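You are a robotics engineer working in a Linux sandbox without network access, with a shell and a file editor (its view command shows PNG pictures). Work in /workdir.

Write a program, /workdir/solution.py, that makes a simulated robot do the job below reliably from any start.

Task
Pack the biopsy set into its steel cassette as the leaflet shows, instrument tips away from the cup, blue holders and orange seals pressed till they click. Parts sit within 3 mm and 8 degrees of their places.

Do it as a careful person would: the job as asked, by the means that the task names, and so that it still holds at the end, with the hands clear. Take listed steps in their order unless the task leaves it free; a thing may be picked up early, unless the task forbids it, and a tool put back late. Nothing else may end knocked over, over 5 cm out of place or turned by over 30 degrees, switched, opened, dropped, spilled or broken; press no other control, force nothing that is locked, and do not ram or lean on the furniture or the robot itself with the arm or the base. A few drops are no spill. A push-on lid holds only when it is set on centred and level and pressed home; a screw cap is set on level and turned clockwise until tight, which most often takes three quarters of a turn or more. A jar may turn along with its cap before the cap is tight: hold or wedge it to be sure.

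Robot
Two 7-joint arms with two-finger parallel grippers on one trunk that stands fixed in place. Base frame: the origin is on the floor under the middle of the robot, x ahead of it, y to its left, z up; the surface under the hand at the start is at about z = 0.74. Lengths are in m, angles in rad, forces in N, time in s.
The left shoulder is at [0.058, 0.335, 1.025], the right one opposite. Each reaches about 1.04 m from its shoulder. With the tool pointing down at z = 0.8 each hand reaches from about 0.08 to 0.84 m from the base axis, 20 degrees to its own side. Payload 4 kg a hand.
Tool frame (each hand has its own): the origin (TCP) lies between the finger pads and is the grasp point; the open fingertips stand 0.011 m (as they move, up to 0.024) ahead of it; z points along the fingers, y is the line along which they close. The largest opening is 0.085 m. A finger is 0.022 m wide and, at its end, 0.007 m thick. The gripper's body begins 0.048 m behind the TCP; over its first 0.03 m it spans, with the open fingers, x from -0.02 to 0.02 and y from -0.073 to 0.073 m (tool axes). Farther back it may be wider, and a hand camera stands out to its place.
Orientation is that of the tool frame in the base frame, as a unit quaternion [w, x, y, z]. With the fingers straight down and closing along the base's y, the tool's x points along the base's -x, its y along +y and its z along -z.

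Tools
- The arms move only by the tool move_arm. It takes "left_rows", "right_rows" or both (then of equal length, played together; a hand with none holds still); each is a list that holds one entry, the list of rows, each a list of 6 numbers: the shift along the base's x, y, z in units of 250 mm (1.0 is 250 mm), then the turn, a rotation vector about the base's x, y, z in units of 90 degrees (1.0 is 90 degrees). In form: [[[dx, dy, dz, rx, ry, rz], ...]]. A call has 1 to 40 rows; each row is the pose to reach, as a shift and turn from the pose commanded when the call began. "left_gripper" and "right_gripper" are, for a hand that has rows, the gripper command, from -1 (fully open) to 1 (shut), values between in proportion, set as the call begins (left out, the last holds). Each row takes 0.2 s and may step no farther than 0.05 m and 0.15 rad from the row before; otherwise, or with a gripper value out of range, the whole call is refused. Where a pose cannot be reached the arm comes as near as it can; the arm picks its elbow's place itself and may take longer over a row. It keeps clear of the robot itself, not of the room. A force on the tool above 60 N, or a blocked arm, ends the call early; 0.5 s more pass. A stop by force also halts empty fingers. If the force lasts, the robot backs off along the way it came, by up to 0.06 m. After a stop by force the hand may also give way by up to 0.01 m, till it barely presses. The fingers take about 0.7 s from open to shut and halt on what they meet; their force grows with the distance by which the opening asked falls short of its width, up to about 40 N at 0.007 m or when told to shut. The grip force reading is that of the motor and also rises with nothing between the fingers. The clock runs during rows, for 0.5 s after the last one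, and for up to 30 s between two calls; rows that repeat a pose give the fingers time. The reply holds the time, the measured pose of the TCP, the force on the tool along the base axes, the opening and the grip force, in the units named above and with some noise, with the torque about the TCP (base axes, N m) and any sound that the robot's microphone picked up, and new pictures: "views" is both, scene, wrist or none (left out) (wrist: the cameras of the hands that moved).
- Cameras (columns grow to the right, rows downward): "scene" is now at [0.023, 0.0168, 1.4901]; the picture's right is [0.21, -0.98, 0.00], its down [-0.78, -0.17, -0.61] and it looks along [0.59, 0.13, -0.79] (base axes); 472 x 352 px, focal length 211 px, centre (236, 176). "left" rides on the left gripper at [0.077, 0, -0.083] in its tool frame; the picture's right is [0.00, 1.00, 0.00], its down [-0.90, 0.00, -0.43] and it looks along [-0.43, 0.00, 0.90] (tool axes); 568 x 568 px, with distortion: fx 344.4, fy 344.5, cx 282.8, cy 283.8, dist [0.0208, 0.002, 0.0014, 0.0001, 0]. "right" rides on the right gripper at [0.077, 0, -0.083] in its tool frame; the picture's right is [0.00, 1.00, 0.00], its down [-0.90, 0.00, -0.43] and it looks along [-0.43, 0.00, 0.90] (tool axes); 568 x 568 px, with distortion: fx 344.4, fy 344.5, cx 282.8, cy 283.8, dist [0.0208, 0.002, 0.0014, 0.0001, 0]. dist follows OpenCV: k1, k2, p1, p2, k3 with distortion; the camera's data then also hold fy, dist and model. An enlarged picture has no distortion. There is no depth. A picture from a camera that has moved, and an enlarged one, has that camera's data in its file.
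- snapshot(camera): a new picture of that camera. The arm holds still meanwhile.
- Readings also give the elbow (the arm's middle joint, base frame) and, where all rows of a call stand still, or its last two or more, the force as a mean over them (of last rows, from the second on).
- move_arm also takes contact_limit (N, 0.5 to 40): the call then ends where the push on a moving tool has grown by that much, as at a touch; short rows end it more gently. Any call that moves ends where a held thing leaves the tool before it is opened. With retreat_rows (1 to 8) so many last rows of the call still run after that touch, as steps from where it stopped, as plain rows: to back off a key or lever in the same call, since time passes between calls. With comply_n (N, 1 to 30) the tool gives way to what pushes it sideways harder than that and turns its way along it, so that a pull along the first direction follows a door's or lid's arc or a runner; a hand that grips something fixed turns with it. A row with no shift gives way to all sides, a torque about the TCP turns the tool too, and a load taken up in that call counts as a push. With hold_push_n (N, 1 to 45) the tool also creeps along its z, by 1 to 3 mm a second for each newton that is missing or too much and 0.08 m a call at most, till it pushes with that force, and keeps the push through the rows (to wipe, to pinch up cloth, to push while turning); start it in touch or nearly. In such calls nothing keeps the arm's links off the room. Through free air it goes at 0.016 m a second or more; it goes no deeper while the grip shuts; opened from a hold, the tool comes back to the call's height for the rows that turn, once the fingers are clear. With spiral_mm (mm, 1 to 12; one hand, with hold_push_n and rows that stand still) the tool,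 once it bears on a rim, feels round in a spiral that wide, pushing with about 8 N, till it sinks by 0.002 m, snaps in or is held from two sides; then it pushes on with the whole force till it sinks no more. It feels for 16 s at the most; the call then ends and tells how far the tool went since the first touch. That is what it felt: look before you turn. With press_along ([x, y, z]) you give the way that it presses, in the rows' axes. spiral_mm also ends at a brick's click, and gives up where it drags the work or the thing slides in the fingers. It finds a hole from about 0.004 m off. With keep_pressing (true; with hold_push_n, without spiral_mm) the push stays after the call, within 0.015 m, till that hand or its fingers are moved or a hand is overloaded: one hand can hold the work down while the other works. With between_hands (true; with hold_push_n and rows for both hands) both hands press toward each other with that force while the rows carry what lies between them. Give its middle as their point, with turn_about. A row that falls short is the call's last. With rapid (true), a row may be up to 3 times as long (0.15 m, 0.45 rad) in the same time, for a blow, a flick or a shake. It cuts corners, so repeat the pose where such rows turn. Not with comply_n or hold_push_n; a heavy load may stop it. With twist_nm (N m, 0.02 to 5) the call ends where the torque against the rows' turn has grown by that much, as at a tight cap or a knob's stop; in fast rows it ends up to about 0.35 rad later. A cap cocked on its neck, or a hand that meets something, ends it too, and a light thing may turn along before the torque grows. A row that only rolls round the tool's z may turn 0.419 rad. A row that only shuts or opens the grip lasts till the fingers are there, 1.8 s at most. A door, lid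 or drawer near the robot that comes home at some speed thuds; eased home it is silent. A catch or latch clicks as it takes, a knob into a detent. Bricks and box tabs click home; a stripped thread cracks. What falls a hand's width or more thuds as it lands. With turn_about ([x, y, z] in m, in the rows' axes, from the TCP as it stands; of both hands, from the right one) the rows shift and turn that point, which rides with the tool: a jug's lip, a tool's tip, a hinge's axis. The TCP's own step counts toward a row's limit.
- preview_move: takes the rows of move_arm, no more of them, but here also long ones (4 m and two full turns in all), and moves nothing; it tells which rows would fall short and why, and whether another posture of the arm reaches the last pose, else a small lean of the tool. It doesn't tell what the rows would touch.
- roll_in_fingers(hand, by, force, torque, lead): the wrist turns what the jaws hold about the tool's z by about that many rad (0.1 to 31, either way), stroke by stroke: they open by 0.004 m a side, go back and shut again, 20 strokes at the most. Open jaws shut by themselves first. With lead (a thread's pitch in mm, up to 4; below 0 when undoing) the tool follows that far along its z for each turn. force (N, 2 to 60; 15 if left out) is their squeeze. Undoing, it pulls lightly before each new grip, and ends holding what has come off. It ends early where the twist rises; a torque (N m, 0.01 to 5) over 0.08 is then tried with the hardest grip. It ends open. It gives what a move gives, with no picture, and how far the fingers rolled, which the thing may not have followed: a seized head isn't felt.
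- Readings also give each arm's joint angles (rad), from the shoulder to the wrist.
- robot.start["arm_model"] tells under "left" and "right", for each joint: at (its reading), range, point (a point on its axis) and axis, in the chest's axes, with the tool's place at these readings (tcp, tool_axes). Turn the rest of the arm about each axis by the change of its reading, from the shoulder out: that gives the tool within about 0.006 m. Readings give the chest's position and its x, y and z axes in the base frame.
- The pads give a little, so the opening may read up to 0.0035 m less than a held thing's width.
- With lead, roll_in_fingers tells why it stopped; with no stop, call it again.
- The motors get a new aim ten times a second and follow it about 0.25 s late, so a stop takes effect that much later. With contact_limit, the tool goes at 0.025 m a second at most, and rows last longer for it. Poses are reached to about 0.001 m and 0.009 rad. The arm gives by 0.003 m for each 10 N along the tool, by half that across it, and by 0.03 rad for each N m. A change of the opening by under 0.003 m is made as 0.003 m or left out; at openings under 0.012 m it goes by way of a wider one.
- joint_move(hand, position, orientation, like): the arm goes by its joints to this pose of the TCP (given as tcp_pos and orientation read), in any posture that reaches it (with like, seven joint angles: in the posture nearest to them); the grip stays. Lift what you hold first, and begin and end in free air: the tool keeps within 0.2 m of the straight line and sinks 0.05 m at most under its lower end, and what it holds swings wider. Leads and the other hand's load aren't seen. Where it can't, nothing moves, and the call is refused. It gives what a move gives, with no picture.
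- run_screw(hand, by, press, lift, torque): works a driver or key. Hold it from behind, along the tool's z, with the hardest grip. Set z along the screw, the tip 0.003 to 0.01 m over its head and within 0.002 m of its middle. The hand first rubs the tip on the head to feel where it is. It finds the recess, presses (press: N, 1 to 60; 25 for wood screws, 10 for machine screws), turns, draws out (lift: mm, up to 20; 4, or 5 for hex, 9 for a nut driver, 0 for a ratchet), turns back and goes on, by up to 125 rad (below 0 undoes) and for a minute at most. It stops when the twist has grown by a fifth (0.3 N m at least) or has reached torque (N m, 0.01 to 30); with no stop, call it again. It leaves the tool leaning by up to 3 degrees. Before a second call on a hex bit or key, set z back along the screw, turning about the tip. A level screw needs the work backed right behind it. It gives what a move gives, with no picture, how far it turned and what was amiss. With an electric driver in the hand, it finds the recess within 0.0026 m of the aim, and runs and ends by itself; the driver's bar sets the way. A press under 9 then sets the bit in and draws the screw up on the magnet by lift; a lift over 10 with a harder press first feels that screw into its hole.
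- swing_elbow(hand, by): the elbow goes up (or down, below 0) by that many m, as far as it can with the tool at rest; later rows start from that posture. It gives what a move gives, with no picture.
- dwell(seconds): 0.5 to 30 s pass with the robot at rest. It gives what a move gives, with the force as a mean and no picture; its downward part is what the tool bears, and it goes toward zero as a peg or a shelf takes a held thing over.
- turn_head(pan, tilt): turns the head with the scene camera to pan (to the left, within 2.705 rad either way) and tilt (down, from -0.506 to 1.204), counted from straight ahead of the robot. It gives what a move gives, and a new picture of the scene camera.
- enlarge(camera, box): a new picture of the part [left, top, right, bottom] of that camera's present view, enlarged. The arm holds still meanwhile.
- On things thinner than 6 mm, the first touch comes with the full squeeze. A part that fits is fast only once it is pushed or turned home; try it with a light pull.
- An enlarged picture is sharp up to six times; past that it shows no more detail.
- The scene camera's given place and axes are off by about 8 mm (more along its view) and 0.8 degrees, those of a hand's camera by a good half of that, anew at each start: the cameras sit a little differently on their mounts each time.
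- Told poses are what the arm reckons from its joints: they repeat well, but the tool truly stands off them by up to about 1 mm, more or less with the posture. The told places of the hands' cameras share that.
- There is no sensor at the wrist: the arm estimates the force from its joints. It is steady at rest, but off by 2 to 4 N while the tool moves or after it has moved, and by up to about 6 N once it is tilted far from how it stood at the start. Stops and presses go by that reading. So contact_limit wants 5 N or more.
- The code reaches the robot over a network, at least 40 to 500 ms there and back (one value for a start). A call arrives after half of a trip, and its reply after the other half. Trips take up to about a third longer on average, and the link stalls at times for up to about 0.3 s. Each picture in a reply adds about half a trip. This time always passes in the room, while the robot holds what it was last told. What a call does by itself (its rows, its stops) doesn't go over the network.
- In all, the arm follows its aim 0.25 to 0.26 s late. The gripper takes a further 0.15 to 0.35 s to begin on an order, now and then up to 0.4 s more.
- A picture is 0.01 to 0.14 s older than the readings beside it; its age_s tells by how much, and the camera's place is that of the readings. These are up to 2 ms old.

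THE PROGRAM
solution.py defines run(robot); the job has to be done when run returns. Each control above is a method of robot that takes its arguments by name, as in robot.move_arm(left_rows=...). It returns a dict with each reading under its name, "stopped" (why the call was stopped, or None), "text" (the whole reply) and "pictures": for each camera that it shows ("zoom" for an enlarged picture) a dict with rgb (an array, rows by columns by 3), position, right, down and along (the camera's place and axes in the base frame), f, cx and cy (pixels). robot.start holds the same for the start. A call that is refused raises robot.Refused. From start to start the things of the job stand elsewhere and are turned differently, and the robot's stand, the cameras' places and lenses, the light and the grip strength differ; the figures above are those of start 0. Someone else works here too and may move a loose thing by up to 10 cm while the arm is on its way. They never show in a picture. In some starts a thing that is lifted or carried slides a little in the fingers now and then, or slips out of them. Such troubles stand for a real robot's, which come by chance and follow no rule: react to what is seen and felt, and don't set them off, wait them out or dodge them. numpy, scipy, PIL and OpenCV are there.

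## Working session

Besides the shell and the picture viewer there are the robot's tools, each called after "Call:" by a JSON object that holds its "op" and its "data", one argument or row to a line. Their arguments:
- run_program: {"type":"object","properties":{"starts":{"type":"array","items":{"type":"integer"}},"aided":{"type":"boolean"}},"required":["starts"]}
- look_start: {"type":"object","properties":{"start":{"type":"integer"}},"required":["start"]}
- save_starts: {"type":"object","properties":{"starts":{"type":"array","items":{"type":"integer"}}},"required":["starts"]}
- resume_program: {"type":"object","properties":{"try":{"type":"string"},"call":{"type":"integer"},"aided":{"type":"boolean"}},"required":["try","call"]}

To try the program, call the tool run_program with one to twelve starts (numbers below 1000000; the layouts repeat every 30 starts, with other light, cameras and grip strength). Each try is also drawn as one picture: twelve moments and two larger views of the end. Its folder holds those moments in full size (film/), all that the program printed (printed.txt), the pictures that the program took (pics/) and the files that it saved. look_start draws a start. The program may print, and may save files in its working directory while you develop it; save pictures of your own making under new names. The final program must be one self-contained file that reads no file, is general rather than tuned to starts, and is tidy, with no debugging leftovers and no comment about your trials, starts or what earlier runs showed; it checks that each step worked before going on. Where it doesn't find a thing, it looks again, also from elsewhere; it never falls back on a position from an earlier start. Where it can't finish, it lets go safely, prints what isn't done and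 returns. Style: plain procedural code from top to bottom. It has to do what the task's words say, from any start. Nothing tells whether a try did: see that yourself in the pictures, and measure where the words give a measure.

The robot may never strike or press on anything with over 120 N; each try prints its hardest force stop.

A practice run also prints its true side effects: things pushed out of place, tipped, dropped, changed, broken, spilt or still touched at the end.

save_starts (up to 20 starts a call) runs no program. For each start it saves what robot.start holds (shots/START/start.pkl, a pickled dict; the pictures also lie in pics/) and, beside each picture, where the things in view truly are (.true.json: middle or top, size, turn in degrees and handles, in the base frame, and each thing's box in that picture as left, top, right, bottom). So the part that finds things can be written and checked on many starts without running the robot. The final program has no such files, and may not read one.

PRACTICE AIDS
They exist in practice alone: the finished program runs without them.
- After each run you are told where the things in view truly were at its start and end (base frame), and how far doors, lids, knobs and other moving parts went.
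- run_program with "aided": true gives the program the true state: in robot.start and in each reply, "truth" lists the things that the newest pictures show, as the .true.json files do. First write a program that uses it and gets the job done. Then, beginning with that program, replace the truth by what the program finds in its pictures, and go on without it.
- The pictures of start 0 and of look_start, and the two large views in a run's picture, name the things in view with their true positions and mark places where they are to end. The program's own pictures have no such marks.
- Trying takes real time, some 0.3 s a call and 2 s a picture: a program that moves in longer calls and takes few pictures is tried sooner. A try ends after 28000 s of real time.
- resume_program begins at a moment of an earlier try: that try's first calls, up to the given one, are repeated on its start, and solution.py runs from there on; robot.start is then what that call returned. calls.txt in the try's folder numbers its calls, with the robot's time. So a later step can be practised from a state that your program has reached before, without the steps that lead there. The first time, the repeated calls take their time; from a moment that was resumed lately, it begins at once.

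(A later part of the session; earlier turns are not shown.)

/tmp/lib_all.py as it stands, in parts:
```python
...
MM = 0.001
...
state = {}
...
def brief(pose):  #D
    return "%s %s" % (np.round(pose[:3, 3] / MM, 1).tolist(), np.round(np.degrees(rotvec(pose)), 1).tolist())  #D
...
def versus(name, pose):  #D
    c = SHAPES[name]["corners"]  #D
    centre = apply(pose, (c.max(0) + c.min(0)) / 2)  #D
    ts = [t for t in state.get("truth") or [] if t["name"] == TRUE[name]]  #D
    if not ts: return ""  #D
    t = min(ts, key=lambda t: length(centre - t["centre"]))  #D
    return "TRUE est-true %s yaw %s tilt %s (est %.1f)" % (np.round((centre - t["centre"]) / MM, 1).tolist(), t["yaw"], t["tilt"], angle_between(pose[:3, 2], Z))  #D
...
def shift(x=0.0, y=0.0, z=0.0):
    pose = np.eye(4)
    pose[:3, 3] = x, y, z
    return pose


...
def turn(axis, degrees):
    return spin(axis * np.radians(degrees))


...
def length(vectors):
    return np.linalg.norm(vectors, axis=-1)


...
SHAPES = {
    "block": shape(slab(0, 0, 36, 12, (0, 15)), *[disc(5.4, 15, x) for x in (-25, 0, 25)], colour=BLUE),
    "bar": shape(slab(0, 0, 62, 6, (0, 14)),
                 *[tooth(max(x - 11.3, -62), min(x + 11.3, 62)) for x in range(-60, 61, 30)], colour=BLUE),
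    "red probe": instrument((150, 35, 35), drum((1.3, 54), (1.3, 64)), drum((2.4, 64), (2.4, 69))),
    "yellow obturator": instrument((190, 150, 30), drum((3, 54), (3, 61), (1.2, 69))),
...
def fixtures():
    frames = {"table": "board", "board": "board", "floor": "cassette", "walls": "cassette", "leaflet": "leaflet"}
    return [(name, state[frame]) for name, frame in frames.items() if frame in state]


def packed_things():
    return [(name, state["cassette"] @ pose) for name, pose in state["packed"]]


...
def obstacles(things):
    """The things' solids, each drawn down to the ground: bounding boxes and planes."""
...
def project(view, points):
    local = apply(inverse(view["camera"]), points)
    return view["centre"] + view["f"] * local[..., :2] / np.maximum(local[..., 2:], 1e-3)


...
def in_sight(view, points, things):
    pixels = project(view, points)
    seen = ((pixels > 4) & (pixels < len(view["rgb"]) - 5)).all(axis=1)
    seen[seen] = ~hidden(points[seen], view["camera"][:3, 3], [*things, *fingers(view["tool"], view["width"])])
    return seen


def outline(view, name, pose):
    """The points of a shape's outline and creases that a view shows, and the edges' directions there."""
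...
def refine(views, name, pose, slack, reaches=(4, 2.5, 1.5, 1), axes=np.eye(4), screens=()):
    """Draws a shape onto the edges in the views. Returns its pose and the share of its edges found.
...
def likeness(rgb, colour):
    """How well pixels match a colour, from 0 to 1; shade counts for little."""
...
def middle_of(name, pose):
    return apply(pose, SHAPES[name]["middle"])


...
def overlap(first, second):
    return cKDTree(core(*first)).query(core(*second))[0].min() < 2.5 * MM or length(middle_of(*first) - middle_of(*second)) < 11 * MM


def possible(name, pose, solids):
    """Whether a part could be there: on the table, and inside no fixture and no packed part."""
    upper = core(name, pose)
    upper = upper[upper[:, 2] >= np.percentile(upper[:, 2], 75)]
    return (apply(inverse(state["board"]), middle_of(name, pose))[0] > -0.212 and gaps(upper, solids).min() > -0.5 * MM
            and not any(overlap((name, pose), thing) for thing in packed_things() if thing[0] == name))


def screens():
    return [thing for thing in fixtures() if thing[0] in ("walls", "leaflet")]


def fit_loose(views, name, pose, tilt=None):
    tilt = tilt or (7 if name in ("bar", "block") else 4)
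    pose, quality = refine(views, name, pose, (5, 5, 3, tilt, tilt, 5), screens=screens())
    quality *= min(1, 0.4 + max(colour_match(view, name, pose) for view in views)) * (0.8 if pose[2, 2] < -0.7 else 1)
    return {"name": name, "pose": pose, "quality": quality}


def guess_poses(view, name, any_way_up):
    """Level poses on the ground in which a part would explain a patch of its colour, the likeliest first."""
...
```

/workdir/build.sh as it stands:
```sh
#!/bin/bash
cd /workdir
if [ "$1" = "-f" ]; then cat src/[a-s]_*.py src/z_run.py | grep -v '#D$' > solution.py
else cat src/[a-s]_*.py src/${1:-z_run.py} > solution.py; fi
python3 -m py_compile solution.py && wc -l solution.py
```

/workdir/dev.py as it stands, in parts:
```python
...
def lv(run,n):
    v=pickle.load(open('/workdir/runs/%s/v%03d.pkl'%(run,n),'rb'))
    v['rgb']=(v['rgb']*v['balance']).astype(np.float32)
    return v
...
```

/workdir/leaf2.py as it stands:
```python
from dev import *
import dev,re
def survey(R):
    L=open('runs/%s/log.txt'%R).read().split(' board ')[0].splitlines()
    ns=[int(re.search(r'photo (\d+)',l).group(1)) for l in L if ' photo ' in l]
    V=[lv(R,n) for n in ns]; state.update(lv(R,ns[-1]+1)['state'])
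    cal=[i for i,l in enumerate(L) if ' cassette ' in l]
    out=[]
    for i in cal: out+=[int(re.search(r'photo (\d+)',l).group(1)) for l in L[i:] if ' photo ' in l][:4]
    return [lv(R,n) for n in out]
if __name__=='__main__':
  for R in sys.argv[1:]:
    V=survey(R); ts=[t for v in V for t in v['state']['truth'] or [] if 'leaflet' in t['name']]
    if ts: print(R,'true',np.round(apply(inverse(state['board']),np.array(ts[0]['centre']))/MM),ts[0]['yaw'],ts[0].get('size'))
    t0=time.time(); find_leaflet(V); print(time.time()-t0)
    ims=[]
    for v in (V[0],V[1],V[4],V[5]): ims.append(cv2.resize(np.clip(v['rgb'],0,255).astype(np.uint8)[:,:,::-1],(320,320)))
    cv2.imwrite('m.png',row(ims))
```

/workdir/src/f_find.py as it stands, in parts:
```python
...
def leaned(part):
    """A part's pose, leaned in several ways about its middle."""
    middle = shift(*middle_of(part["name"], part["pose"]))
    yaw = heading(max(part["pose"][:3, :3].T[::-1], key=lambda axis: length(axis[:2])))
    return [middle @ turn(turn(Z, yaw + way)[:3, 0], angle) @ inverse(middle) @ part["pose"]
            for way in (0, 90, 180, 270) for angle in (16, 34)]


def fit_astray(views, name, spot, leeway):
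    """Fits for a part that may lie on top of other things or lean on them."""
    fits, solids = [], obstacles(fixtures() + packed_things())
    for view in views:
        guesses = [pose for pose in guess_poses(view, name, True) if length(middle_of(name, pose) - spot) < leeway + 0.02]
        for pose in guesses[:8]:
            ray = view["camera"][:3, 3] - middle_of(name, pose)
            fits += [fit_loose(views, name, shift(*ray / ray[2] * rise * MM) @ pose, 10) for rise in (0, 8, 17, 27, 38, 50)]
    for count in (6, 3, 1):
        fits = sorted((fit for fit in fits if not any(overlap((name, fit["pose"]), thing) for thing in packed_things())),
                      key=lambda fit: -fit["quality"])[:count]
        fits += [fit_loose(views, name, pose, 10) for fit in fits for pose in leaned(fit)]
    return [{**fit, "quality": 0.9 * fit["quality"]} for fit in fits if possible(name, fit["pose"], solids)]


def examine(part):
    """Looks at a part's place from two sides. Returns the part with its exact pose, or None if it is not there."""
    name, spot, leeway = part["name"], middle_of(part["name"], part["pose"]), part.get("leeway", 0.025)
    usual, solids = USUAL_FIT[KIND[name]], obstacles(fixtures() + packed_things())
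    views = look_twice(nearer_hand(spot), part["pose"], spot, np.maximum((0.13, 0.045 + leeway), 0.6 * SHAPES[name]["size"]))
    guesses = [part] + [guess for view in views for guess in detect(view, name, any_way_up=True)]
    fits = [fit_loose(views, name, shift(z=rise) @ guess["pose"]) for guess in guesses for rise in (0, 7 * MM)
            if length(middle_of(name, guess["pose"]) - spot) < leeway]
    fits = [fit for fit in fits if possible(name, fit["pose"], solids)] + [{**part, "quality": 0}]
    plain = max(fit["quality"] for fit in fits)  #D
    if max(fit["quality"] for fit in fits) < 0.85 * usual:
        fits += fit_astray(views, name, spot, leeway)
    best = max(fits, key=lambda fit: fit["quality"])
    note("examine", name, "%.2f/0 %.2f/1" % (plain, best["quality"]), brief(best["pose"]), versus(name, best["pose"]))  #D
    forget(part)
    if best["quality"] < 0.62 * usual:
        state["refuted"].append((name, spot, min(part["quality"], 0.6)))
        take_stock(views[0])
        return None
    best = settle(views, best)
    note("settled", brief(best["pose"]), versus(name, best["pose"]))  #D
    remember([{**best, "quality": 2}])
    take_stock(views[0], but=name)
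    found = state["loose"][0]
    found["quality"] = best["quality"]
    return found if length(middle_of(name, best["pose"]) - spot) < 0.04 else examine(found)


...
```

```bash
cd /workdir && kill -- -$(cat /tmp/bash_jobs.1000/1e134504c0d5/pid); cat mc.py; cat > ast1.py <<'EOF'
from dev import *
R='020_start63'
views=[lv(R,n) for n in (38,39)]; state.update(views[1]['state'])
def draw(view,name,pose,col,a):
    p,_=outline(view,name,pose); s=in_sight(view,p,screens())
    for u in project(view,p[s]): cv2.circle(a,tuple(int(x) for x in u),1,col,-1)
best=[]
for t in (-20,20):
    g=shift(0.664,0.077,0.765)@turn(X,t)@shift(z=-0.0115); f=fit_loose(views,'bar',g,10); print(t,f['quality'],brief(f['pose'])); best.append(f)
f=max(best,key=lambda f:f['quality']); ims=[]
for v in views:
    a=np.clip(v['rgb']*1.2,0,255).astype(np.uint8)[:,:,::-1].copy(); draw(v,'bar',f['pose'],(0,255,255),a); ims.append(a)
    print([ (brief(p)) for p in guess_poses(v,'bar',True)][:8])
cv2.imwrite('m.png',np.hstack(ims))
EOF
python3 ast1.py
```

```text
from leaf2 import *
import dev,os,copy
RUNS=['015_start0','014_start1','017_start2','015_start3','017_start4','017_start5','014_start6','018_start7','018_start8','018_start9']
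def stock(R):
    f='/tmp/stk_%s.pkl'%R
    if not os.path.exists(f):
        V=survey(R); find_leaflet(V); state['loose']=[settle(V,p) for p in state['loose']]; pickle.dump(state,open(f,'wb'))
    state.update(pickle.load(open(f,'rb'))); state['doubts']=[]
if __name__=='__main__':
  rng=np.random.default_rng(int(sys.argv[1])); N=int(sys.argv[2]); tot=0; fails=0; slow=0
  dev.note=lambda *w:None
  for R in RUNS[int(sys.argv[1])%2::2]:
    stock(R)
    for name,st,depth in STEPS:
        ps=[p for p in state['loose'] if p['name']==name]
        if ps:
            part=ps[0]; p0=part['pose']; solids=obstacles(surroundings(but=part))
            for k in range(N+1):
                if k:
                    for _ in range(60):
                        a=rng.uniform(0,7); r=rng.uniform(0.04,0.1); o=placed_at(p0,0)
                        pose=stood(name,o,middle_of(name,p0)+[r*np.cos(a),r*np.sin(a),0])
                        pts=apply(pose,SHAPES[name]['edges'][:,0]); g=[ground_at(p) for p in pts[::5]]
                        pts[:,2]=max(g)+4.5*MM
                        if np.ptp(g)==0 and gaps(pts,solids).min()>4*MM and apply(inverse(state['board']),pts)[:,0].min()>-0.21 and abs(g[0]-state['board'][2,3]-0.012)>1e-4: break
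                    else: continue
                    part['pose']=pose
                t0=time.time(); tot+=1
                try: plan(name,state['cassette']@st,part)
                except Trouble as e:
                    fails+=1
                    near=sorted((round(float(length(middle_of(p['name'],p['pose'])-middle_of(name,part['pose'])))/MM),p['name']) for p in state['loose'] if p is not part)[:2]
                    print('FAIL',R[-1],name,k,brief(inverse(state['board'])@part['pose']),near,flush=True)
                slow=max(slow,time.time()-t0)
            forget(part)
        state['packed'].append((name,st))
  print(tot,fails,'slowest',slow)
-20 0.36672875339765165 [664.9, 73.0, 752.7] [-21.5, 1.1, 1.2]
20 0.36982123483243723 [664.1, 80.3, 754.4] [17.3, -0.0, 0.4]
['[667.7, 90.1, 758.4] [90.0, 0.0, 0.0]', '[664.1, 70.0, 752.4] [0.0, 0.0, 0.0]']
['[664.5, 84.7, 758.4] [90.0, 0.0, 0.0]', '[664.7, 82.3, 752.4] [0.0, 0.0, 0.0]']
```

View /workdir/m.png

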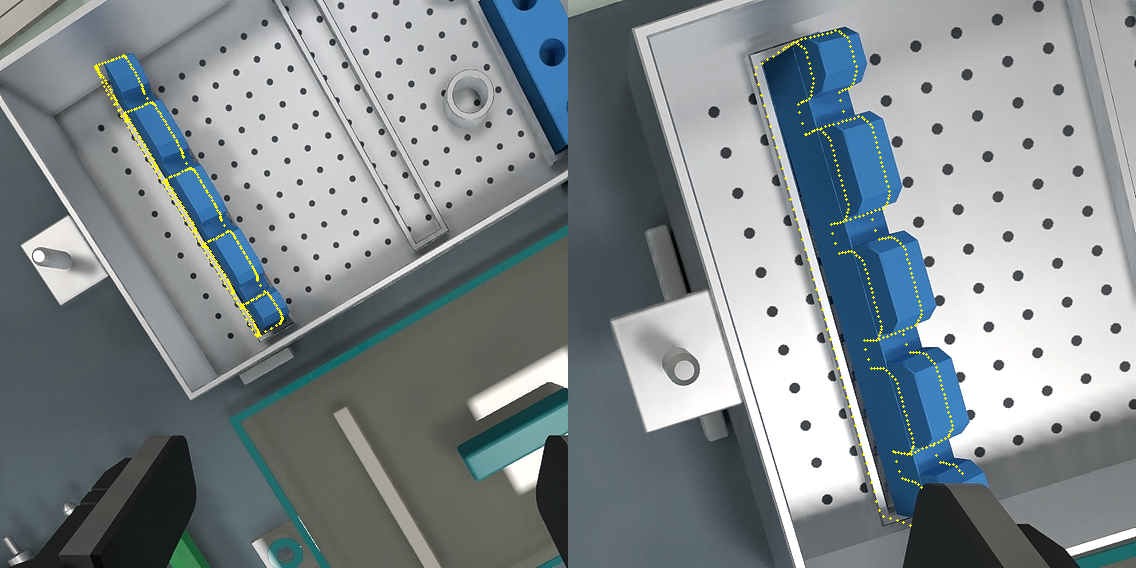

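```bash
cd /workdir && python3 - <<'EOF'
s=open('src/f_find.py').read()
a=s.index('def fit_astray'); b=s.index('def examine')
s=s[:a]+'''def fit_astray(views, name, spot, leeway):
    """Fits for a part that may lie on top of other things or lean on them; its colour alone leads the way."""
    masks = [{**view, "rgb": np.dstack([np.float32(np.minimum(2 * likeness(view["rgb"], SHAPES[name]["colour"]), 1)) * 200] * 3)}
             for view in views]

    def fit(pose):
        return fit_loose(views, name, refine(masks, name, pose, (8, 8, 8, 15, 15, 10), (7, 4, 2.5), screens=screens())[0])

    fits, solids = [], obstacles(fixtures() + packed_things())
    for view in views:
        guesses = [pose for pose in guess_poses(view, name, True) if length(middle_of(name, pose) - spot) < leeway + 0.02]
        for pose in guesses[:6]:
            ray = view["camera"][:3, 3] - middle_of(name, pose)
            fits += [fit(shift(*ray / ray[2] * rise * MM) @ pose) for rise in (0, 13, 28, 45)]
    for count in (5, 2):
        fits = sorted((part for part in fits if not any(overlap((name, part["pose"]), thing) for thing in packed_things())),
                      key=lambda part: -part["quality"])[:count]
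        fits += [fit(pose) for part in fits for pose in leaned(part)]
    return [{**part, "quality": 0.9 * part["quality"]} for part in fits if possible(name, part["pose"], solids)]


'''+s[b:]
open('src/f_find.py','w').write(s)
EOF
cat > ast1.py <<'EOF'
from dev import *
import time
R='020_start63'
views=[lv(R,n) for n in (38,39)]; state.update(views[1]['state'])
t=time.time(); fits=fit_astray(views,'bar',np.array([0.664,0.077,0.765]),0.025); print(time.time()-t)
for b in sorted(fits,key=lambda f:-f['quality'])[:5]: print(b['quality'],brief(b['pose']),versus('bar',b['pose']))
EOF
python3 ast1.py
```

```text
5.515915393829346
0.708945093549202 [664.3, 78.1, 755.0] [21.3, 1.7, 0.6] TRUE est-true [0.7, -0.1, -0.2] yaw 91.0 tilt 20 (est 21.4)
0.7080848252632109 [664.3, 78.1, 755.0] [21.1, 1.6, 0.6] TRUE est-true [0.7, -0.1, -0.3] yaw 91.0 tilt 20 (est 21.2)
0.708057211350098 [664.3, 78.1, 755.0] [21.2, 1.7, 0.6] TRUE est-true [0.7, -0.1, -0.2] yaw 91.0 tilt 20 (est 21.2)
0.7078281254317459 [664.3, 78.1, 755.0] [21.1, 1.6, 0.6] TRUE est-true [0.7, -0.1, -0.3] yaw 91.0 tilt 20 (est 21.2)
0.7076774221346873 [664.3, 78.1, 755.0] [21.1, 1.6, 0.6] TRUE est-true [0.7, -0.1, -0.3] yaw 91.0 tilt 20 (est 21.2)
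```

```bash
cd /workdir && ./build.sh t_drop.py
```

```text
1647 solution.py
```

Call:
{"op": "run_program", "data": {
  "starts": [65,66,67,68,69,90,91,93],
  "aided": true
}}

```text
start 65: the program ran to its end; ended at 1541 s after 668 calls; force stops 0; side effects: none; picture: runs/021_start65/film.png
truly, at the start (base frame, m): ball probe middle [0.568, 0.154, 0.765], turned 180.0 degrees; blunt obturator middle [0.568, 0.222, 0.765], turned 180.0 degrees; tissue tamper middle [0.568, 0.12, 0.765], turned 180.0 degrees; depth gauge middle [0.567, 0.189, 0.765], turned -180.0 degrees; white guide bush middle [0.69, -0.337, 0.762], turned -84.0 degrees; black guide bush middle [0.66, -0.315, 0.762], turned -90.0 degrees; pink guide bush middle [0.669, -0.397, 0.754], turned 132.0 degrees; small steel cup middle [0.555, -0.423, 0.754], turned -179.0 degrees; steam indicator vial middle [0.451, -0.183, 0.756], turned -163.0 degrees; cassette lid middle [0.552, -0.05, 0.766], turned -90.0 degrees; notched silicone bar middle [0.628, 0.343, 0.746], turned -17.0 degrees; notched silicone bar middle [0.833, 0.28, 0.746], turned 102.0 degrees; silicone guide block middle [0.745, -0.305, 0.755], turned -90.0 degrees; tamper seal middle [0.692, -0.438, 0.748], turned -162.0 degrees; tamper seal middle [0.473, -0.357, 0.748], turned 148.0 degrees; biopsy set board middle [0.635, -0.05, 0.755], turned -90.0 degrees
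truly, at the end (base frame, m): ball probe middle [0.568, 0.154, 0.765], turned 180.0 degrees; blunt obturator middle [0.568, 0.222, 0.765], turned -180.0 degrees; tissue tamper middle [0.568, 0.12, 0.765], turned -180.0 degrees; depth gauge middle [0.568, 0.189, 0.765], turned -180.0 degrees; black guide bush middle [0.66, -0.315, 0.762], turned -90.0 degrees; pink guide bush middle [0.669, -0.397, 0.754], turned 132.0 degrees; small steel cup middle [0.555, -0.423, 0.754], turned -179.0 degrees; steam indicator vial middle [0.451, -0.183, 0.756], turned -163.0 degrees; cassette lid middle [0.552, -0.05, 0.766], turned -90.0 degrees; notched silicone bar middle [0.604, 0.016, 0.788], turned 117.0 degrees; notched silicone bar middle [0.716, 0.027, 0.764], turned -90.0 degrees; silicone guide block middle [0.691, -0.137, 0.76], turned -90.0 degrees; tamper seal middle [0.473, -0.357, 0.748], turned 148.0 degrees
failed: ['bar']

start 66: the program ran to its end; ended at 617 s after 325 calls; force stops 0; side effects: none; picture: runs/021_start66/film.png
truly, at the start (base frame, m): ball probe middle [0.468, 0.104, 0.765], turned 180.0 degrees; blunt obturator middle [0.468, 0.172, 0.765], turned 180.0 degrees; tissue tamper middle [0.468, 0.07, 0.765], turned 180.0 degrees; depth gauge middle [0.467, 0.139, 0.765], turned -180.0 degrees; white guide bush middle [0.56, -0.325, 0.762], turned -90.0 degrees; black guide bush middle [0.56, -0.365, 0.762], turned -90.0 degrees; pink guide bush middle [0.668, -0.459, 0.754], turned -77.0 degrees; small steel cup middle [0.443, -0.499, 0.754], turned -86.0 degrees; steam indicator vial middle [0.716, -0.221, 0.756], turned -80.0 degrees; cassette lid middle [0.452, -0.1, 0.766], turned -90.0 degrees; notched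 silicone bar middle [0.659, 0.107, 0.754], turned -51.0 degrees; notched silicone bar middle [0.426, 0.284, 0.746], turned 26.0 degrees; silicone guide block middle [0.645, -0.355, 0.755], turned -90.0 degrees; tamper seal middle [0.342, -0.371, 0.749], turned -94.0 degrees; tamper seal middle [0.588, -0.469, 0.748], turned -125.0 degrees; biopsy set board middle [0.535, -0.1, 0.755], turned -90.0 degrees
truly, at the end (base frame, m): ball probe middle [0.468, 0.105, 0.765], turned 180.0 degrees; blunt obturator middle [0.468, 0.172, 0.765], turned -180.0 degrees; tissue tamper middle [0.468, 0.07, 0.765], turned -180.0 degrees; depth gauge middle [0.468, 0.139, 0.765], turned -180.0 degrees; black guide bush middle [0.56, -0.365, 0.762], turned -90.0 degrees; small steel cup middle [0.443, -0.499, 0.754], turned -86.0 degrees; steam indicator vial middle [0.716, -0.221, 0.756], turned -80.0 degrees; cassette lid middle [0.452, -0.1, 0.766], turned -90.0 degrees; notched silicone bar middle [0.61, 0.114, 0.754], turned -179.0 degrees; notched silicone bar middle [0.616, -0.021, 0.764], turned 90.0 degrees; silicone guide block middle [0.591, -0.185, 0.76], turned -91.0 degrees; tamper seal middle [0.342, -0.371, 0.749], turned -94.0 degrees
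failed: ['bar']

start 67: the program ran to its end; ended at 353 s after 173 calls; force stops 0; side effects: none; picture: runs/021_start67/film.png
truly, at the start (base frame, m): ball probe middle [0.568, 0.304, 0.765], turned 180.0 degrees; blunt obturator middle [0.568, 0.372, 0.765], turned 180.0 degrees; tissue tamper middle [0.568, 0.27, 0.765], turned 180.0 degrees; depth gauge middle [0.567, 0.339, 0.765], turned -180.0 degrees; white guide bush middle [0.66, -0.125, 0.762], turned -90.0 degrees; black guide bush middle [0.66, -0.165, 0.762], turned -90.0 degrees; pink guide bush middle [0.897, -0.194, 0.754], turned -115.0 degrees; small steel cup middle [0.789, -0.245, 0.754], turned 119.0 degrees; steam indicator vial middle [0.693, -0.294, 0.756], turned -24.0 degrees; cassette lid middle [0.552, 0.1, 0.766], turned -90.0 degrees; notched silicone bar middle [0.72, 0.418, 0.751], turned 90.0 degrees; notched silicone bar middle [0.725, 0.3, 0.759], turned -90.0 degrees; silicone guide block middle [0.745, -0.155, 0.755], turned -90.0 degrees; tamper seal middle [0.523, -0.177, 0.756], turned -159.0 degrees; tamper seal middle [0.71, -0.12, 0.756], turned 83.0 degrees; biopsy set board middle [0.635, 0.1, 0.755], turned -90.0 degrees
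truly, at the end (base frame, m): ball probe middle [0.568, 0.304, 0.765], turned 180.0 degrees; blunt obturator middle [0.568, 0.372, 0.765], turned -180.0 degrees; tissue tamper middle [0.568, 0.27, 0.765], turned -180.0 degrees; depth gauge middle [0.568, 0.339, 0.765], turned -180.0 degrees; small steel cup middle [0.789, -0.245, 0.754], turned 119.0 degrees; cassette lid middle [0.552, 0.1, 0.766], turned -90.0 degrees; notched silicone bar middle [0.72, 0.418, 0.751], turned 90.0 degrees; notched silicone bar middle [0.714, 0.201, 0.758], turned 131.0 degrees; silicone guide block middle [0.692, 0.013, 0.76], turned -90.0 degrees
failed: ['bar']

start 68: the program ran to its end; ended at 2216 s after 1105 calls; force stops 0; side effects: none; picture: runs/021_start68/film.png
truly, at the start (base frame, m): ball probe middle [0.568, 0.204, 0.765], turned 180.0 degrees; blunt obturator middle [0.568, 0.272, 0.765], turned 180.0 degrees; tissue tamper middle [0.568, 0.17, 0.765], turned 180.0 degrees; depth gauge middle [0.567, 0.239, 0.765], turned -180.0 degrees; white guide bush middle [0.66, -0.225, 0.762], turned -90.0 degrees; black guide bush middle [0.677, -0.286, 0.762], turned 125.0 degrees; pink guide bush middle [0.499, -0.32, 0.754], turned -31.0 degrees; small steel cup middle [0.709, -0.388, 0.754], turned 168.0 degrees; steam indicator vial middle [0.833, -0.303, 0.756], turned -50.0 degrees; cassette lid middle [0.552, 0.0, 0.766], turned -90.0 degrees; notched silicone bar middle [0.751, 0.213, 0.754], turned -107.0 degrees; notched silicone bar middle [0.711, 0.37, 0.746], turned 25.0 degrees; silicone guide block middle [0.739, -0.231, 0.755], turned -94.0 degrees; tamper seal middle [0.447, -0.132, 0.748], turned 15.0 degrees; tamper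 seal middle [0.499, -0.277, 0.756], turned -155.0 degrees; biopsy set board middle [0.635, 0.0, 0.755], turned -90.0 degrees
truly, at the end (base frame, m): ball probe middle [0.67, 0.041, 0.771], turned -90.0 degrees; blunt obturator middle [0.701, 0.039, 0.771], turned -90.0 degrees; tissue tamper middle [0.73, 0.038, 0.771], turned -90.0 degrees; depth gauge middle [0.76, 0.038, 0.771], turned -90.0 degrees; small steel cup middle [0.758, -0.079, 0.772], turned -176.0 degrees; cassette lid middle [0.716, -0.003, 0.802], turned -90.0 degrees; notched silicone bar middle [0.716, -0.011, 0.767], turned 90.0 degrees; notched silicone bar middle [0.716, 0.073, 0.765], turned 90.0 degrees; tamper seal middle [0.447, -0.132, 0.748], turned 15.0 degrees; tamper seal middle [0.499, -0.277, 0.756], turned -155.0 degrees
failed: ['vial', 'lid']

start 69: the program ran to its end; ended at 1293 s after 670 calls; force stops 0; side effects: none; picture: runs/021_start69/film.png
truly, at the start (base frame, m): ball probe middle [0.568, 0.154, 0.765], turned 180.0 degrees; blunt obturator middle [0.568, 0.222, 0.765], turned 180.0 degrees; tissue tamper middle [0.568, 0.12, 0.765], turned 180.0 degrees; depth gauge middle [0.567, 0.189, 0.765], turned -180.0 degrees; white guide bush middle [0.66, -0.275, 0.762], turned -90.0 degrees; black guide bush middle [0.71, -0.358, 0.746], turned 179.0 degrees; pink guide bush middle [0.721, -0.253, 0.762], turned -134.0 degrees; small steel cup middle [0.635, -0.377, 0.754], turned 14.0 degrees; steam indicator vial middle [0.59, -0.318, 0.764], turned 150.0 degrees; cassette lid middle [0.552, -0.05, 0.766], turned -90.0 degrees; notched silicone bar middle [0.716, 0.231, 0.754], turned 99.0 degrees; notched silicone bar middle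 [0.517, 0.333, 0.746], turned 37.0 degrees; silicone guide block middle [0.745, -0.305, 0.755], turned -90.0 degrees; tamper seal middle [0.769, -0.4, 0.748], turned 2.0 degrees; tamper seal middle [0.927, -0.269, 0.748], turned -123.0 degrees; biopsy set board middle [0.635, -0.05, 0.755], turned -90.0 degrees
truly, at the end (base frame, m): ball probe middle [0.606, 0.092, 0.757], turned -146.0 degrees; blunt obturator middle [0.702, -0.006, 0.769], turned -90.0 degrees; tissue tamper middle [0.732, -0.007, 0.769], turned -90.0 degrees; depth gauge middle [0.761, -0.008, 0.769], turned -90.0 degrees; white guide bush middle [0.667, -0.135, 0.771], turned -90.0 degrees; black guide bush middle [0.699, -0.157, 0.766], turned 15.0 degrees; pink guide bush middle [0.72, -0.136, 0.773], turned -18.0 degrees; small steel cup middle [0.635, -0.377, 0.754], turned 14.0 degrees; cassette lid middle [0.551, -0.052, 0.766], turned -91.0 degrees; notched silicone bar middle [0.716, 0.028, 0.764], turned -90.0 degrees; notched silicone bar middle [0.716, -0.056, 0.764], turned -90.0 degrees; silicone guide block middle [0.692, -0.136, 0.76], turned -90.0 degrees
failed: ['red probe', 'black bush', 'pink bush']

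start 90: the program ran to its end; ended at 2003 s after 1174 calls; force stops 0; side effects: none; picture: runs/021_start90/film.png
truly, at the start (base frame, m): ball probe middle [0.568, 0.304, 0.765], turned 180.0 degrees; blunt obturator middle [0.568, 0.372, 0.765], turned 180.0 degrees; tissue tamper middle [0.568, 0.27, 0.765], turned 180.0 degrees; depth gauge middle [0.567, 0.339, 0.765], turned -180.0 degrees; white guide bush middle [0.698, -0.125, 0.762], turned -74.0 degrees; black guide bush middle [0.688, -0.179, 0.762], turned -104.0 degrees; pink guide bush middle [0.44, -0.068, 0.754], turned -98.0 degrees; small steel cup middle [0.536, -0.139, 0.762], turned -21.0 degrees; steam indicator vial middle [0.555, -0.226, 0.756], turned 132.0 degrees; cassette lid middle [0.552, 0.1, 0.766], turned -90.0 degrees; notched silicone bar middle [0.585, 0.497, 0.746], turned -177.0 degrees; notched silicone bar middle [0.703, 0.387, 0.754], turned -51.0 degrees; silicone guide block middle [0.772, -0.184, 0.755], turned -132.0 degrees; tamper seal middle [0.477, -0.087, 0.756], turned 2.0 degrees; tamper seal middle [0.618, -0.276, 0.748], turned 166.0 degrees; biopsy set board middle [0.635, 0.1, 0.755], turned -90.0 degrees
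truly, at the end (base frame, m): ball probe middle [0.67, 0.144, 0.769], turned -90.0 degrees; blunt obturator middle [0.7, 0.14, 0.769], turned -90.0 degrees; tissue tamper middle [0.73, 0.144, 0.769], turned -90.0 degrees; depth gauge middle [0.759, 0.144, 0.769], turned -89.0 degrees; small steel cup middle [0.756, 0.026, 0.766], turned 4.0 degrees; cassette lid middle [0.715, 0.099, 0.798], turned -90.0 degrees; notched silicone bar middle [0.714, 0.178, 0.764], turned -90.0 degrees; notched silicone bar middle [0.714, 0.094, 0.764], turned 90.0 degrees
failed: ['seal']

start 91: the program ran to its end; ended at 413 s after 210 calls; force stops 0; side effects: none; picture: runs/021_start91/film.png
truly, at the start (base frame, m): ball probe middle [0.518, 0.204, 0.765], turned 180.0 degrees; blunt obturator middle [0.518, 0.272, 0.765], turned 180.0 degrees; tissue tamper middle [0.518, 0.17, 0.765], turned 180.0 degrees; depth gauge middle [0.517, 0.239, 0.765], turned -180.0 degrees; white guide bush middle [0.637, -0.269, 0.762], turned -70.0 degrees; black guide bush middle [0.698, -0.305, 0.746], turned 3.0 degrees; pink guide bush middle [0.388, 0.012, 0.754], turned 171.0 degrees; small steel cup middle [0.645, -0.189, 0.762], turned -73.0 degrees; steam indicator vial middle [0.469, -0.241, 0.764], turned 176.0 degrees; cassette lid middle [0.502, 0.0, 0.766], turned -90.0 degrees; notched silicone bar middle [0.407, 0.241, 0.752], turned 180.0 degrees; notched silicone bar middle [0.689, 0.246, 0.754], turned 140.0 degrees; silicone guide block middle [0.695, -0.255, 0.755], turned -90.0 degrees; tamper seal middle [0.834, -0.301, 0.748], turned -116.0 degrees; tamper seal middle [0.531, -0.271, 0.756], turned -179.0 degrees; biopsy set board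 middle [0.585, 0.0, 0.755], turned -90.0 degrees
truly, at the end (base frame, m): ball probe middle [0.518, 0.204, 0.765], turned 180.0 degrees; blunt obturator middle [0.518, 0.272, 0.765], turned -180.0 degrees; tissue tamper middle [0.518, 0.17, 0.765], turned -180.0 degrees; depth gauge middle [0.518, 0.239, 0.765], turned -180.0 degrees; pink guide bush middle [0.388, 0.012, 0.754], turned 171.0 degrees; small steel cup middle [0.645, -0.189, 0.762], turned -73.0 degrees; steam indicator vial middle [0.469, -0.241, 0.764], turned 176.0 degrees; cassette lid middle [0.502, 0.0, 0.766], turned -90.0 degrees; notched silicone bar middle [0.664, 0.092, 0.762], turned 90.0 degrees; notched silicone bar middle [0.689, 0.246, 0.754], turned 140.0 degrees; silicone guide block middle [0.641, -0.086, 0.76], turned -90.0 degrees; tamper seal middle [0.531, -0.271, 0.756], turned -179.0 degrees
failed: ['bar']

start 93: the program ran to its end; ended at 2779 s after 1525 calls; force stops 0; side effects: none; picture: runs/021_start93/film.png
truly, at the start (base frame, m): ball probe middle [0.518, 0.204, 0.765], turned 180.0 degrees; blunt obturator middle [0.518, 0.272, 0.765], turned 180.0 degrees; tissue tamper middle [0.518, 0.17, 0.765], turned 180.0 degrees; depth gauge middle [0.517, 0.239, 0.765], turned -180.0 degrees; white guide bush middle [0.655, -0.22, 0.762], turned -35.0 degrees; black guide bush middle [0.69, -0.297, 0.754], turned 59.0 degrees; pink guide bush middle [0.404, -0.171, 0.754], turned -131.0 degrees; small steel cup middle [0.723, -0.177, 0.762], turned 75.0 degrees; steam indicator vial middle [0.4, -0.026, 0.756], turned -43.0 degrees; cassette lid middle [0.502, 0.0, 0.766], turned -90.0 degrees; notched silicone bar middle [0.389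, 0.154, 0.746], turned -8.0 degrees; notched silicone bar middle [0.657, 0.301, 0.753], turned 90.0 degrees; silicone guide block middle [0.695, -0.255, 0.755], turned -90.0 degrees; tamper seal middle [0.545, -0.33, 0.748], turned 43.0 degrees; tamper seal middle [0.565, -0.379, 0.748], turned 127.0 degrees; biopsy set board middle [0.585, 0.0, 0.755], turned -90.0 degrees
truly, at the end (base frame, m): ball probe middle [0.577, 0.126, 0.754], turned -152.0 degrees; blunt obturator middle [0.652, 0.043, 0.769], turned -90.0 degrees; tissue tamper middle [0.681, 0.042, 0.769], turned -90.0 degrees; depth gauge middle [0.711, 0.044, 0.769], turned -90.0 degrees; small steel cup middle [0.707, -0.073, 0.766], turned 74.0 degrees; steam indicator vial middle [0.645, -0.048, 0.768], turned -6.0 degrees; cassette lid middle [0.666, 0.001, 0.798], turned -90.0 degrees; notched silicone bar middle [0.667, 0.079, 0.764], turned 90.0 degrees; notched silicone bar middle [0.666, -0.005, 0.764], turned 89.0 degrees
failed: ['red probe', 'red probe', 'seal']
```

```bash
cd /workdir && cat > inj.py <<'EOF'
import sys,re,glob,collections
H=collections.defaultdict(list)
for d in sorted(glob.glob('runs/%s*'%sys.argv[1])):
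    print('==',d[5:]); cur=None; steps=[]
    for l in open(d+'/log.txt'):
        l=re.sub(r' +',' ',l.strip()).replace(', ',','); t,cpu,*r=l.split(' ',2); r=r[0] if r else ''
        if r.startswith('STEP'): cur={'n':r[5:],'t':t,'ev':[]}; steps.append(cur)
        if cur is None: continue
        if r.startswith('photo'): ph=r.split()[1]
        if r.startswith('INJECT'): cur['ev'].append(' '.join(r.split()[1:3]) if 'drop' in r else 'slide')
        if r.startswith('HOPS'):
            H[cur['n'].split()[-1]].append(r.split()[1]+('s' if 'slide' in cur['ev'] else ''))
        if r.startswith('TROUBLE') and 'slipped' not in r: cur['ev'].append(r[9+len(cur['n']):].replace('it ','').replace('the ','')[:16])
        if r.startswith('FAILED'): cur['ev'].append('FAILED')
        if r.startswith('examine') and cur['ev']:
            q=re.findall(r'(\d\.\d\d)/',r); m=re.search(r'est-true (\[.*?\]) yaw \S+ tilt (\d+) \(est (\d+)',r)
            e='%.0fmm,%s/%s'%(sum(x*x for x in eval(m.group(1)))**.5,m.group(2),m.group(3)) if m else '?'
            cur['ev'].append('[%s:%s %s]'%(ph,max(q)[1:],e))
    for s in steps:
        if s['ev']:
            ev=[]
            for e in s['ev']:
                if len(ev)<11 or e=='FAILED': ev.append(e)
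            print(' ',s['t'].split('.')[0],s['n'],'|',' '.join(ev))
print({k:' '.join(v) for k,v in H.items()})
EOF
python3 inj.py 021 | cut -c1-330
```

```text
== 021_start65
  121 block | drop 0.18 [26:.80 2mm,0/1]
  221 bar | drop 0.43 stopped on way [36:.37 37mm,22/83] [39:.90 1mm,90/89] stopped while li stopped while li [49:.79 3mm,0/0]
  497 bar | is nowhere to be [88:.38 18mm,0/101] is nowhere to be is nowhere to be is nowhere to be is nowhere to be FAILED
== 021_start66
  123 block | slide does not go in
  267 bar | drop 1.09 [35:.85 2mm,0/0]
  401 bar | drop 0.57 [47:.72 2mm,90/89] is no longer the fingers missed i fingers missed i fingers missed i FAILED
== 021_start67
  246 bar | drop 0.35 [33:.76 1mm,90/89] fingers missed i [36:.76 1mm,90/90] no grip reaches  [38:.77 0mm,90/89] no grip reaches  [40:.76 1mm,90/90] no grip reaches  FAILED
== 021_start68
  217 bar | drop 0.64 [38:.75 1mm,105/94] no grip reaches  [40:.81 1mm,105/105]
  457 bar | drop 0.25 [52:.65 1mm,6/6] [54:.82 1mm,6/6]
  644 purple gauge | drop 0.35 [64:.49 3mm,140/93]
  749 green tamper | slide [74:.54 1mm,15/90]
  1001 white bush | slide
  1085 black bush | drop 0.40 [105:.57 1mm,86/86] [107:.67 0mm,86/86] [111:.69 1mm,0/1]
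  1255 pink bush | drop 1.05 [121:.80 1mm,3/2]
  1374 vial | drop 0.50 [131:.54 2mm,0/0] no grip reaches  [133:.65 2mm,0/0] no grip reaches  [135:.66 2mm,0/0] no grip reaches  [137:.68 2mm,0/0] no grip reaches  FAILED
  1510 lid | drop 0.89 [151:.20 57mm,2/17] is nowhere to be is nowhere to be is nowhere to be is nowhere to be FAILED
== 021_start69
  288 bar | drop 0.63 [40:.76 1mm,90/91]
  444 purple gauge | slide
  563 green tamper | drop 0.38 [57:.49 1mm,112/88] [59:.51 1mm,112/87]
  685 yellow obturator | drop 0.84 [69:.67 2mm,15/89]
  785 red probe | drop 0.26 [79:.58 1mm,6/91] no grip reaches  [81:.49 1mm,6/98] fingers missed i [84:.55 15mm,47/85] fingers missed i [87:.52 1mm,20/96] FAILED
  962 white bush | slide
  1042 black bush | drop 0.48 [104:.79 1mm,0/1] fingers missed i [107:.70 2mm,0/1] fingers missed i [110:.74 2mm,0/0] fingers missed i [113:.72 2mm,0/0] fingers missed i FAILED
  1221 pink bush | drop 0.32 [119:.72 1mm,86/84] no grip reaches  [121:.78 1mm,86/85] no grip reaches  [123:.80 1mm,86/85] no grip reaches  [125:.80 2mm,86/85] no grip reaches  FAILED
== 021_start90
  188 bar | drop 0.77 [33:.87 0mm,90/89]
  340 bar | drop 0.43 does not go in does not go in [50:.73 1mm,0/0]
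  731 yellow obturator | slide
  789 red probe | drop 0.87 [79:.61 2mm,45/89]
  867 white bush | drop 0.37 [89:.80 1mm,90/92] [91:.80 1mm,90/90] [95:.86 1mm,0/0]
  1094 pink bush | slide
  1227 cup | drop 0.83 [126:.70 1mm,0/2]
  1286 lid | slide
  1386 seal | drop 0.96 [145:.00 44mm,0/0] [156:.17 362mm,0/87] is nowhere to be is nowhere to be [207:.16 362mm,0/88] is nowhere to be [226:.20 435mm,0/87] is nowhere to be FAILED
== 021_start91
  220 bar | drop 0.63 [35:.72 2mm,107/98] fingers missed i [38:.71 2mm,107/107] fingers missed i [41:.71 2mm,107/107] fingers missed i [44:.65 3mm,107/108] fingers missed i FAILED
== 021_start93
  118 block | drop 0.76 [26:.91 0mm,0/0]
  266 bar | drop 0.88 [38:.80 1mm,0/0]
  383 bar | drop 0.42 [48:.76 0mm,109/108]
  634 green tamper | slide
  785 red probe | drop 0.19 [81:.47 2mm,16/90] no grip reaches  [83:.50 1mm,16/98] fingers missed i [86:.50 3mm,61/91] no grip reaches  [88:.50 3mm,61/91] no grip reaches  FAILED
  992 black bush | slide
  1055 pink bush | drop 0.86 [107:.81 1mm,86/88] [109:.74 1mm,86/84] [113:.62 1mm,86/85] [117:.79 1mm,0/0]
  1266 vial | drop 0.49 [127:.68 1mm,88/84] [129:.69 1mm,88/86]
  1379 cup | drop 0.61 [139:.67 1mm,0/1]
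  1428 red probe | no grip reaches  [148:.51 3mm,62/91] no grip reaches  [150:.53 3mm,62/89] no grip reaches  [152:.52 3mm,62/91] no grip reaches  [154:.51 2mm,62/88] no grip reaches  FAILED
  1511 lid | drop 0.16 [159:.28 24mm,20/3] [178:.40 10mm,20/18] fingers missed i [181:.51 0mm,20/21]
  1772 seal | drop 0.99 [191:.29 69mm,0/89] [194:.85 1mm,0/0] is no longer the [197:.01 73mm,0/0] [200:.86 1mm,0/0] does not go in does not go in [208:.92 1mm,0/0]
  2119 seal | is nowhere to be is nowhere to be is nowhere to be is nowhere to be is nowhere to be FAILED
{'block': '0 0s 1 0 0 0 0 0', 'bar': '0 0 0 0 0 0 1 0 0 1', 'gauge': '0 19s 0 0', 'tamper': '0s 0 0 6s', 'obturator': '0 0 0s 0', 'probe': '0 0', 'bush': '1s 0 2 3s 0 0 1s 0 0s 0', 'cup': '0', 'vial': '0 0', 'lid': '1s 0', 'seal': '0 2'}
```

```bash
cd /workdir && cat > vv.py <<'EOF'
from dev import *
# vv.py cols size run:n ...
cols=int(sys.argv[1]);sz=int(sys.argv[2]);ims=[]
for k in sys.argv[3:]:
    run,n=k.split(':'); run=glob.glob('runs/'+run.replace('_','_start'))[0][5:]
    a=np.clip(lv(run,int(n))['rgb']*1.15,0,255).astype(np.uint8)[:,:,::-1]
    a=cv2.resize(a,(sz,sz),interpolation=cv2.INTER_AREA); cv2.putText(a,k,(3,14),0,0.5,(0,255,255),2); ims.append(a)
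while len(ims)%cols: ims.append(np.zeros((sz,sz,3),np.uint8))
cv2.imwrite('m.png',np.vstack([np.hstack(ims[i:i+cols]) for i in range(0,len(ims),cols)]))
EOF
python3 vv.py 4 380 021_65:35 021_66:46 021_67:35 021_68:133 021_68:150 021_69:78 021_69:107 021_69:121 021_90:144 021_91:38 021_93:80 021_93:158
```

```text
(no output)
```

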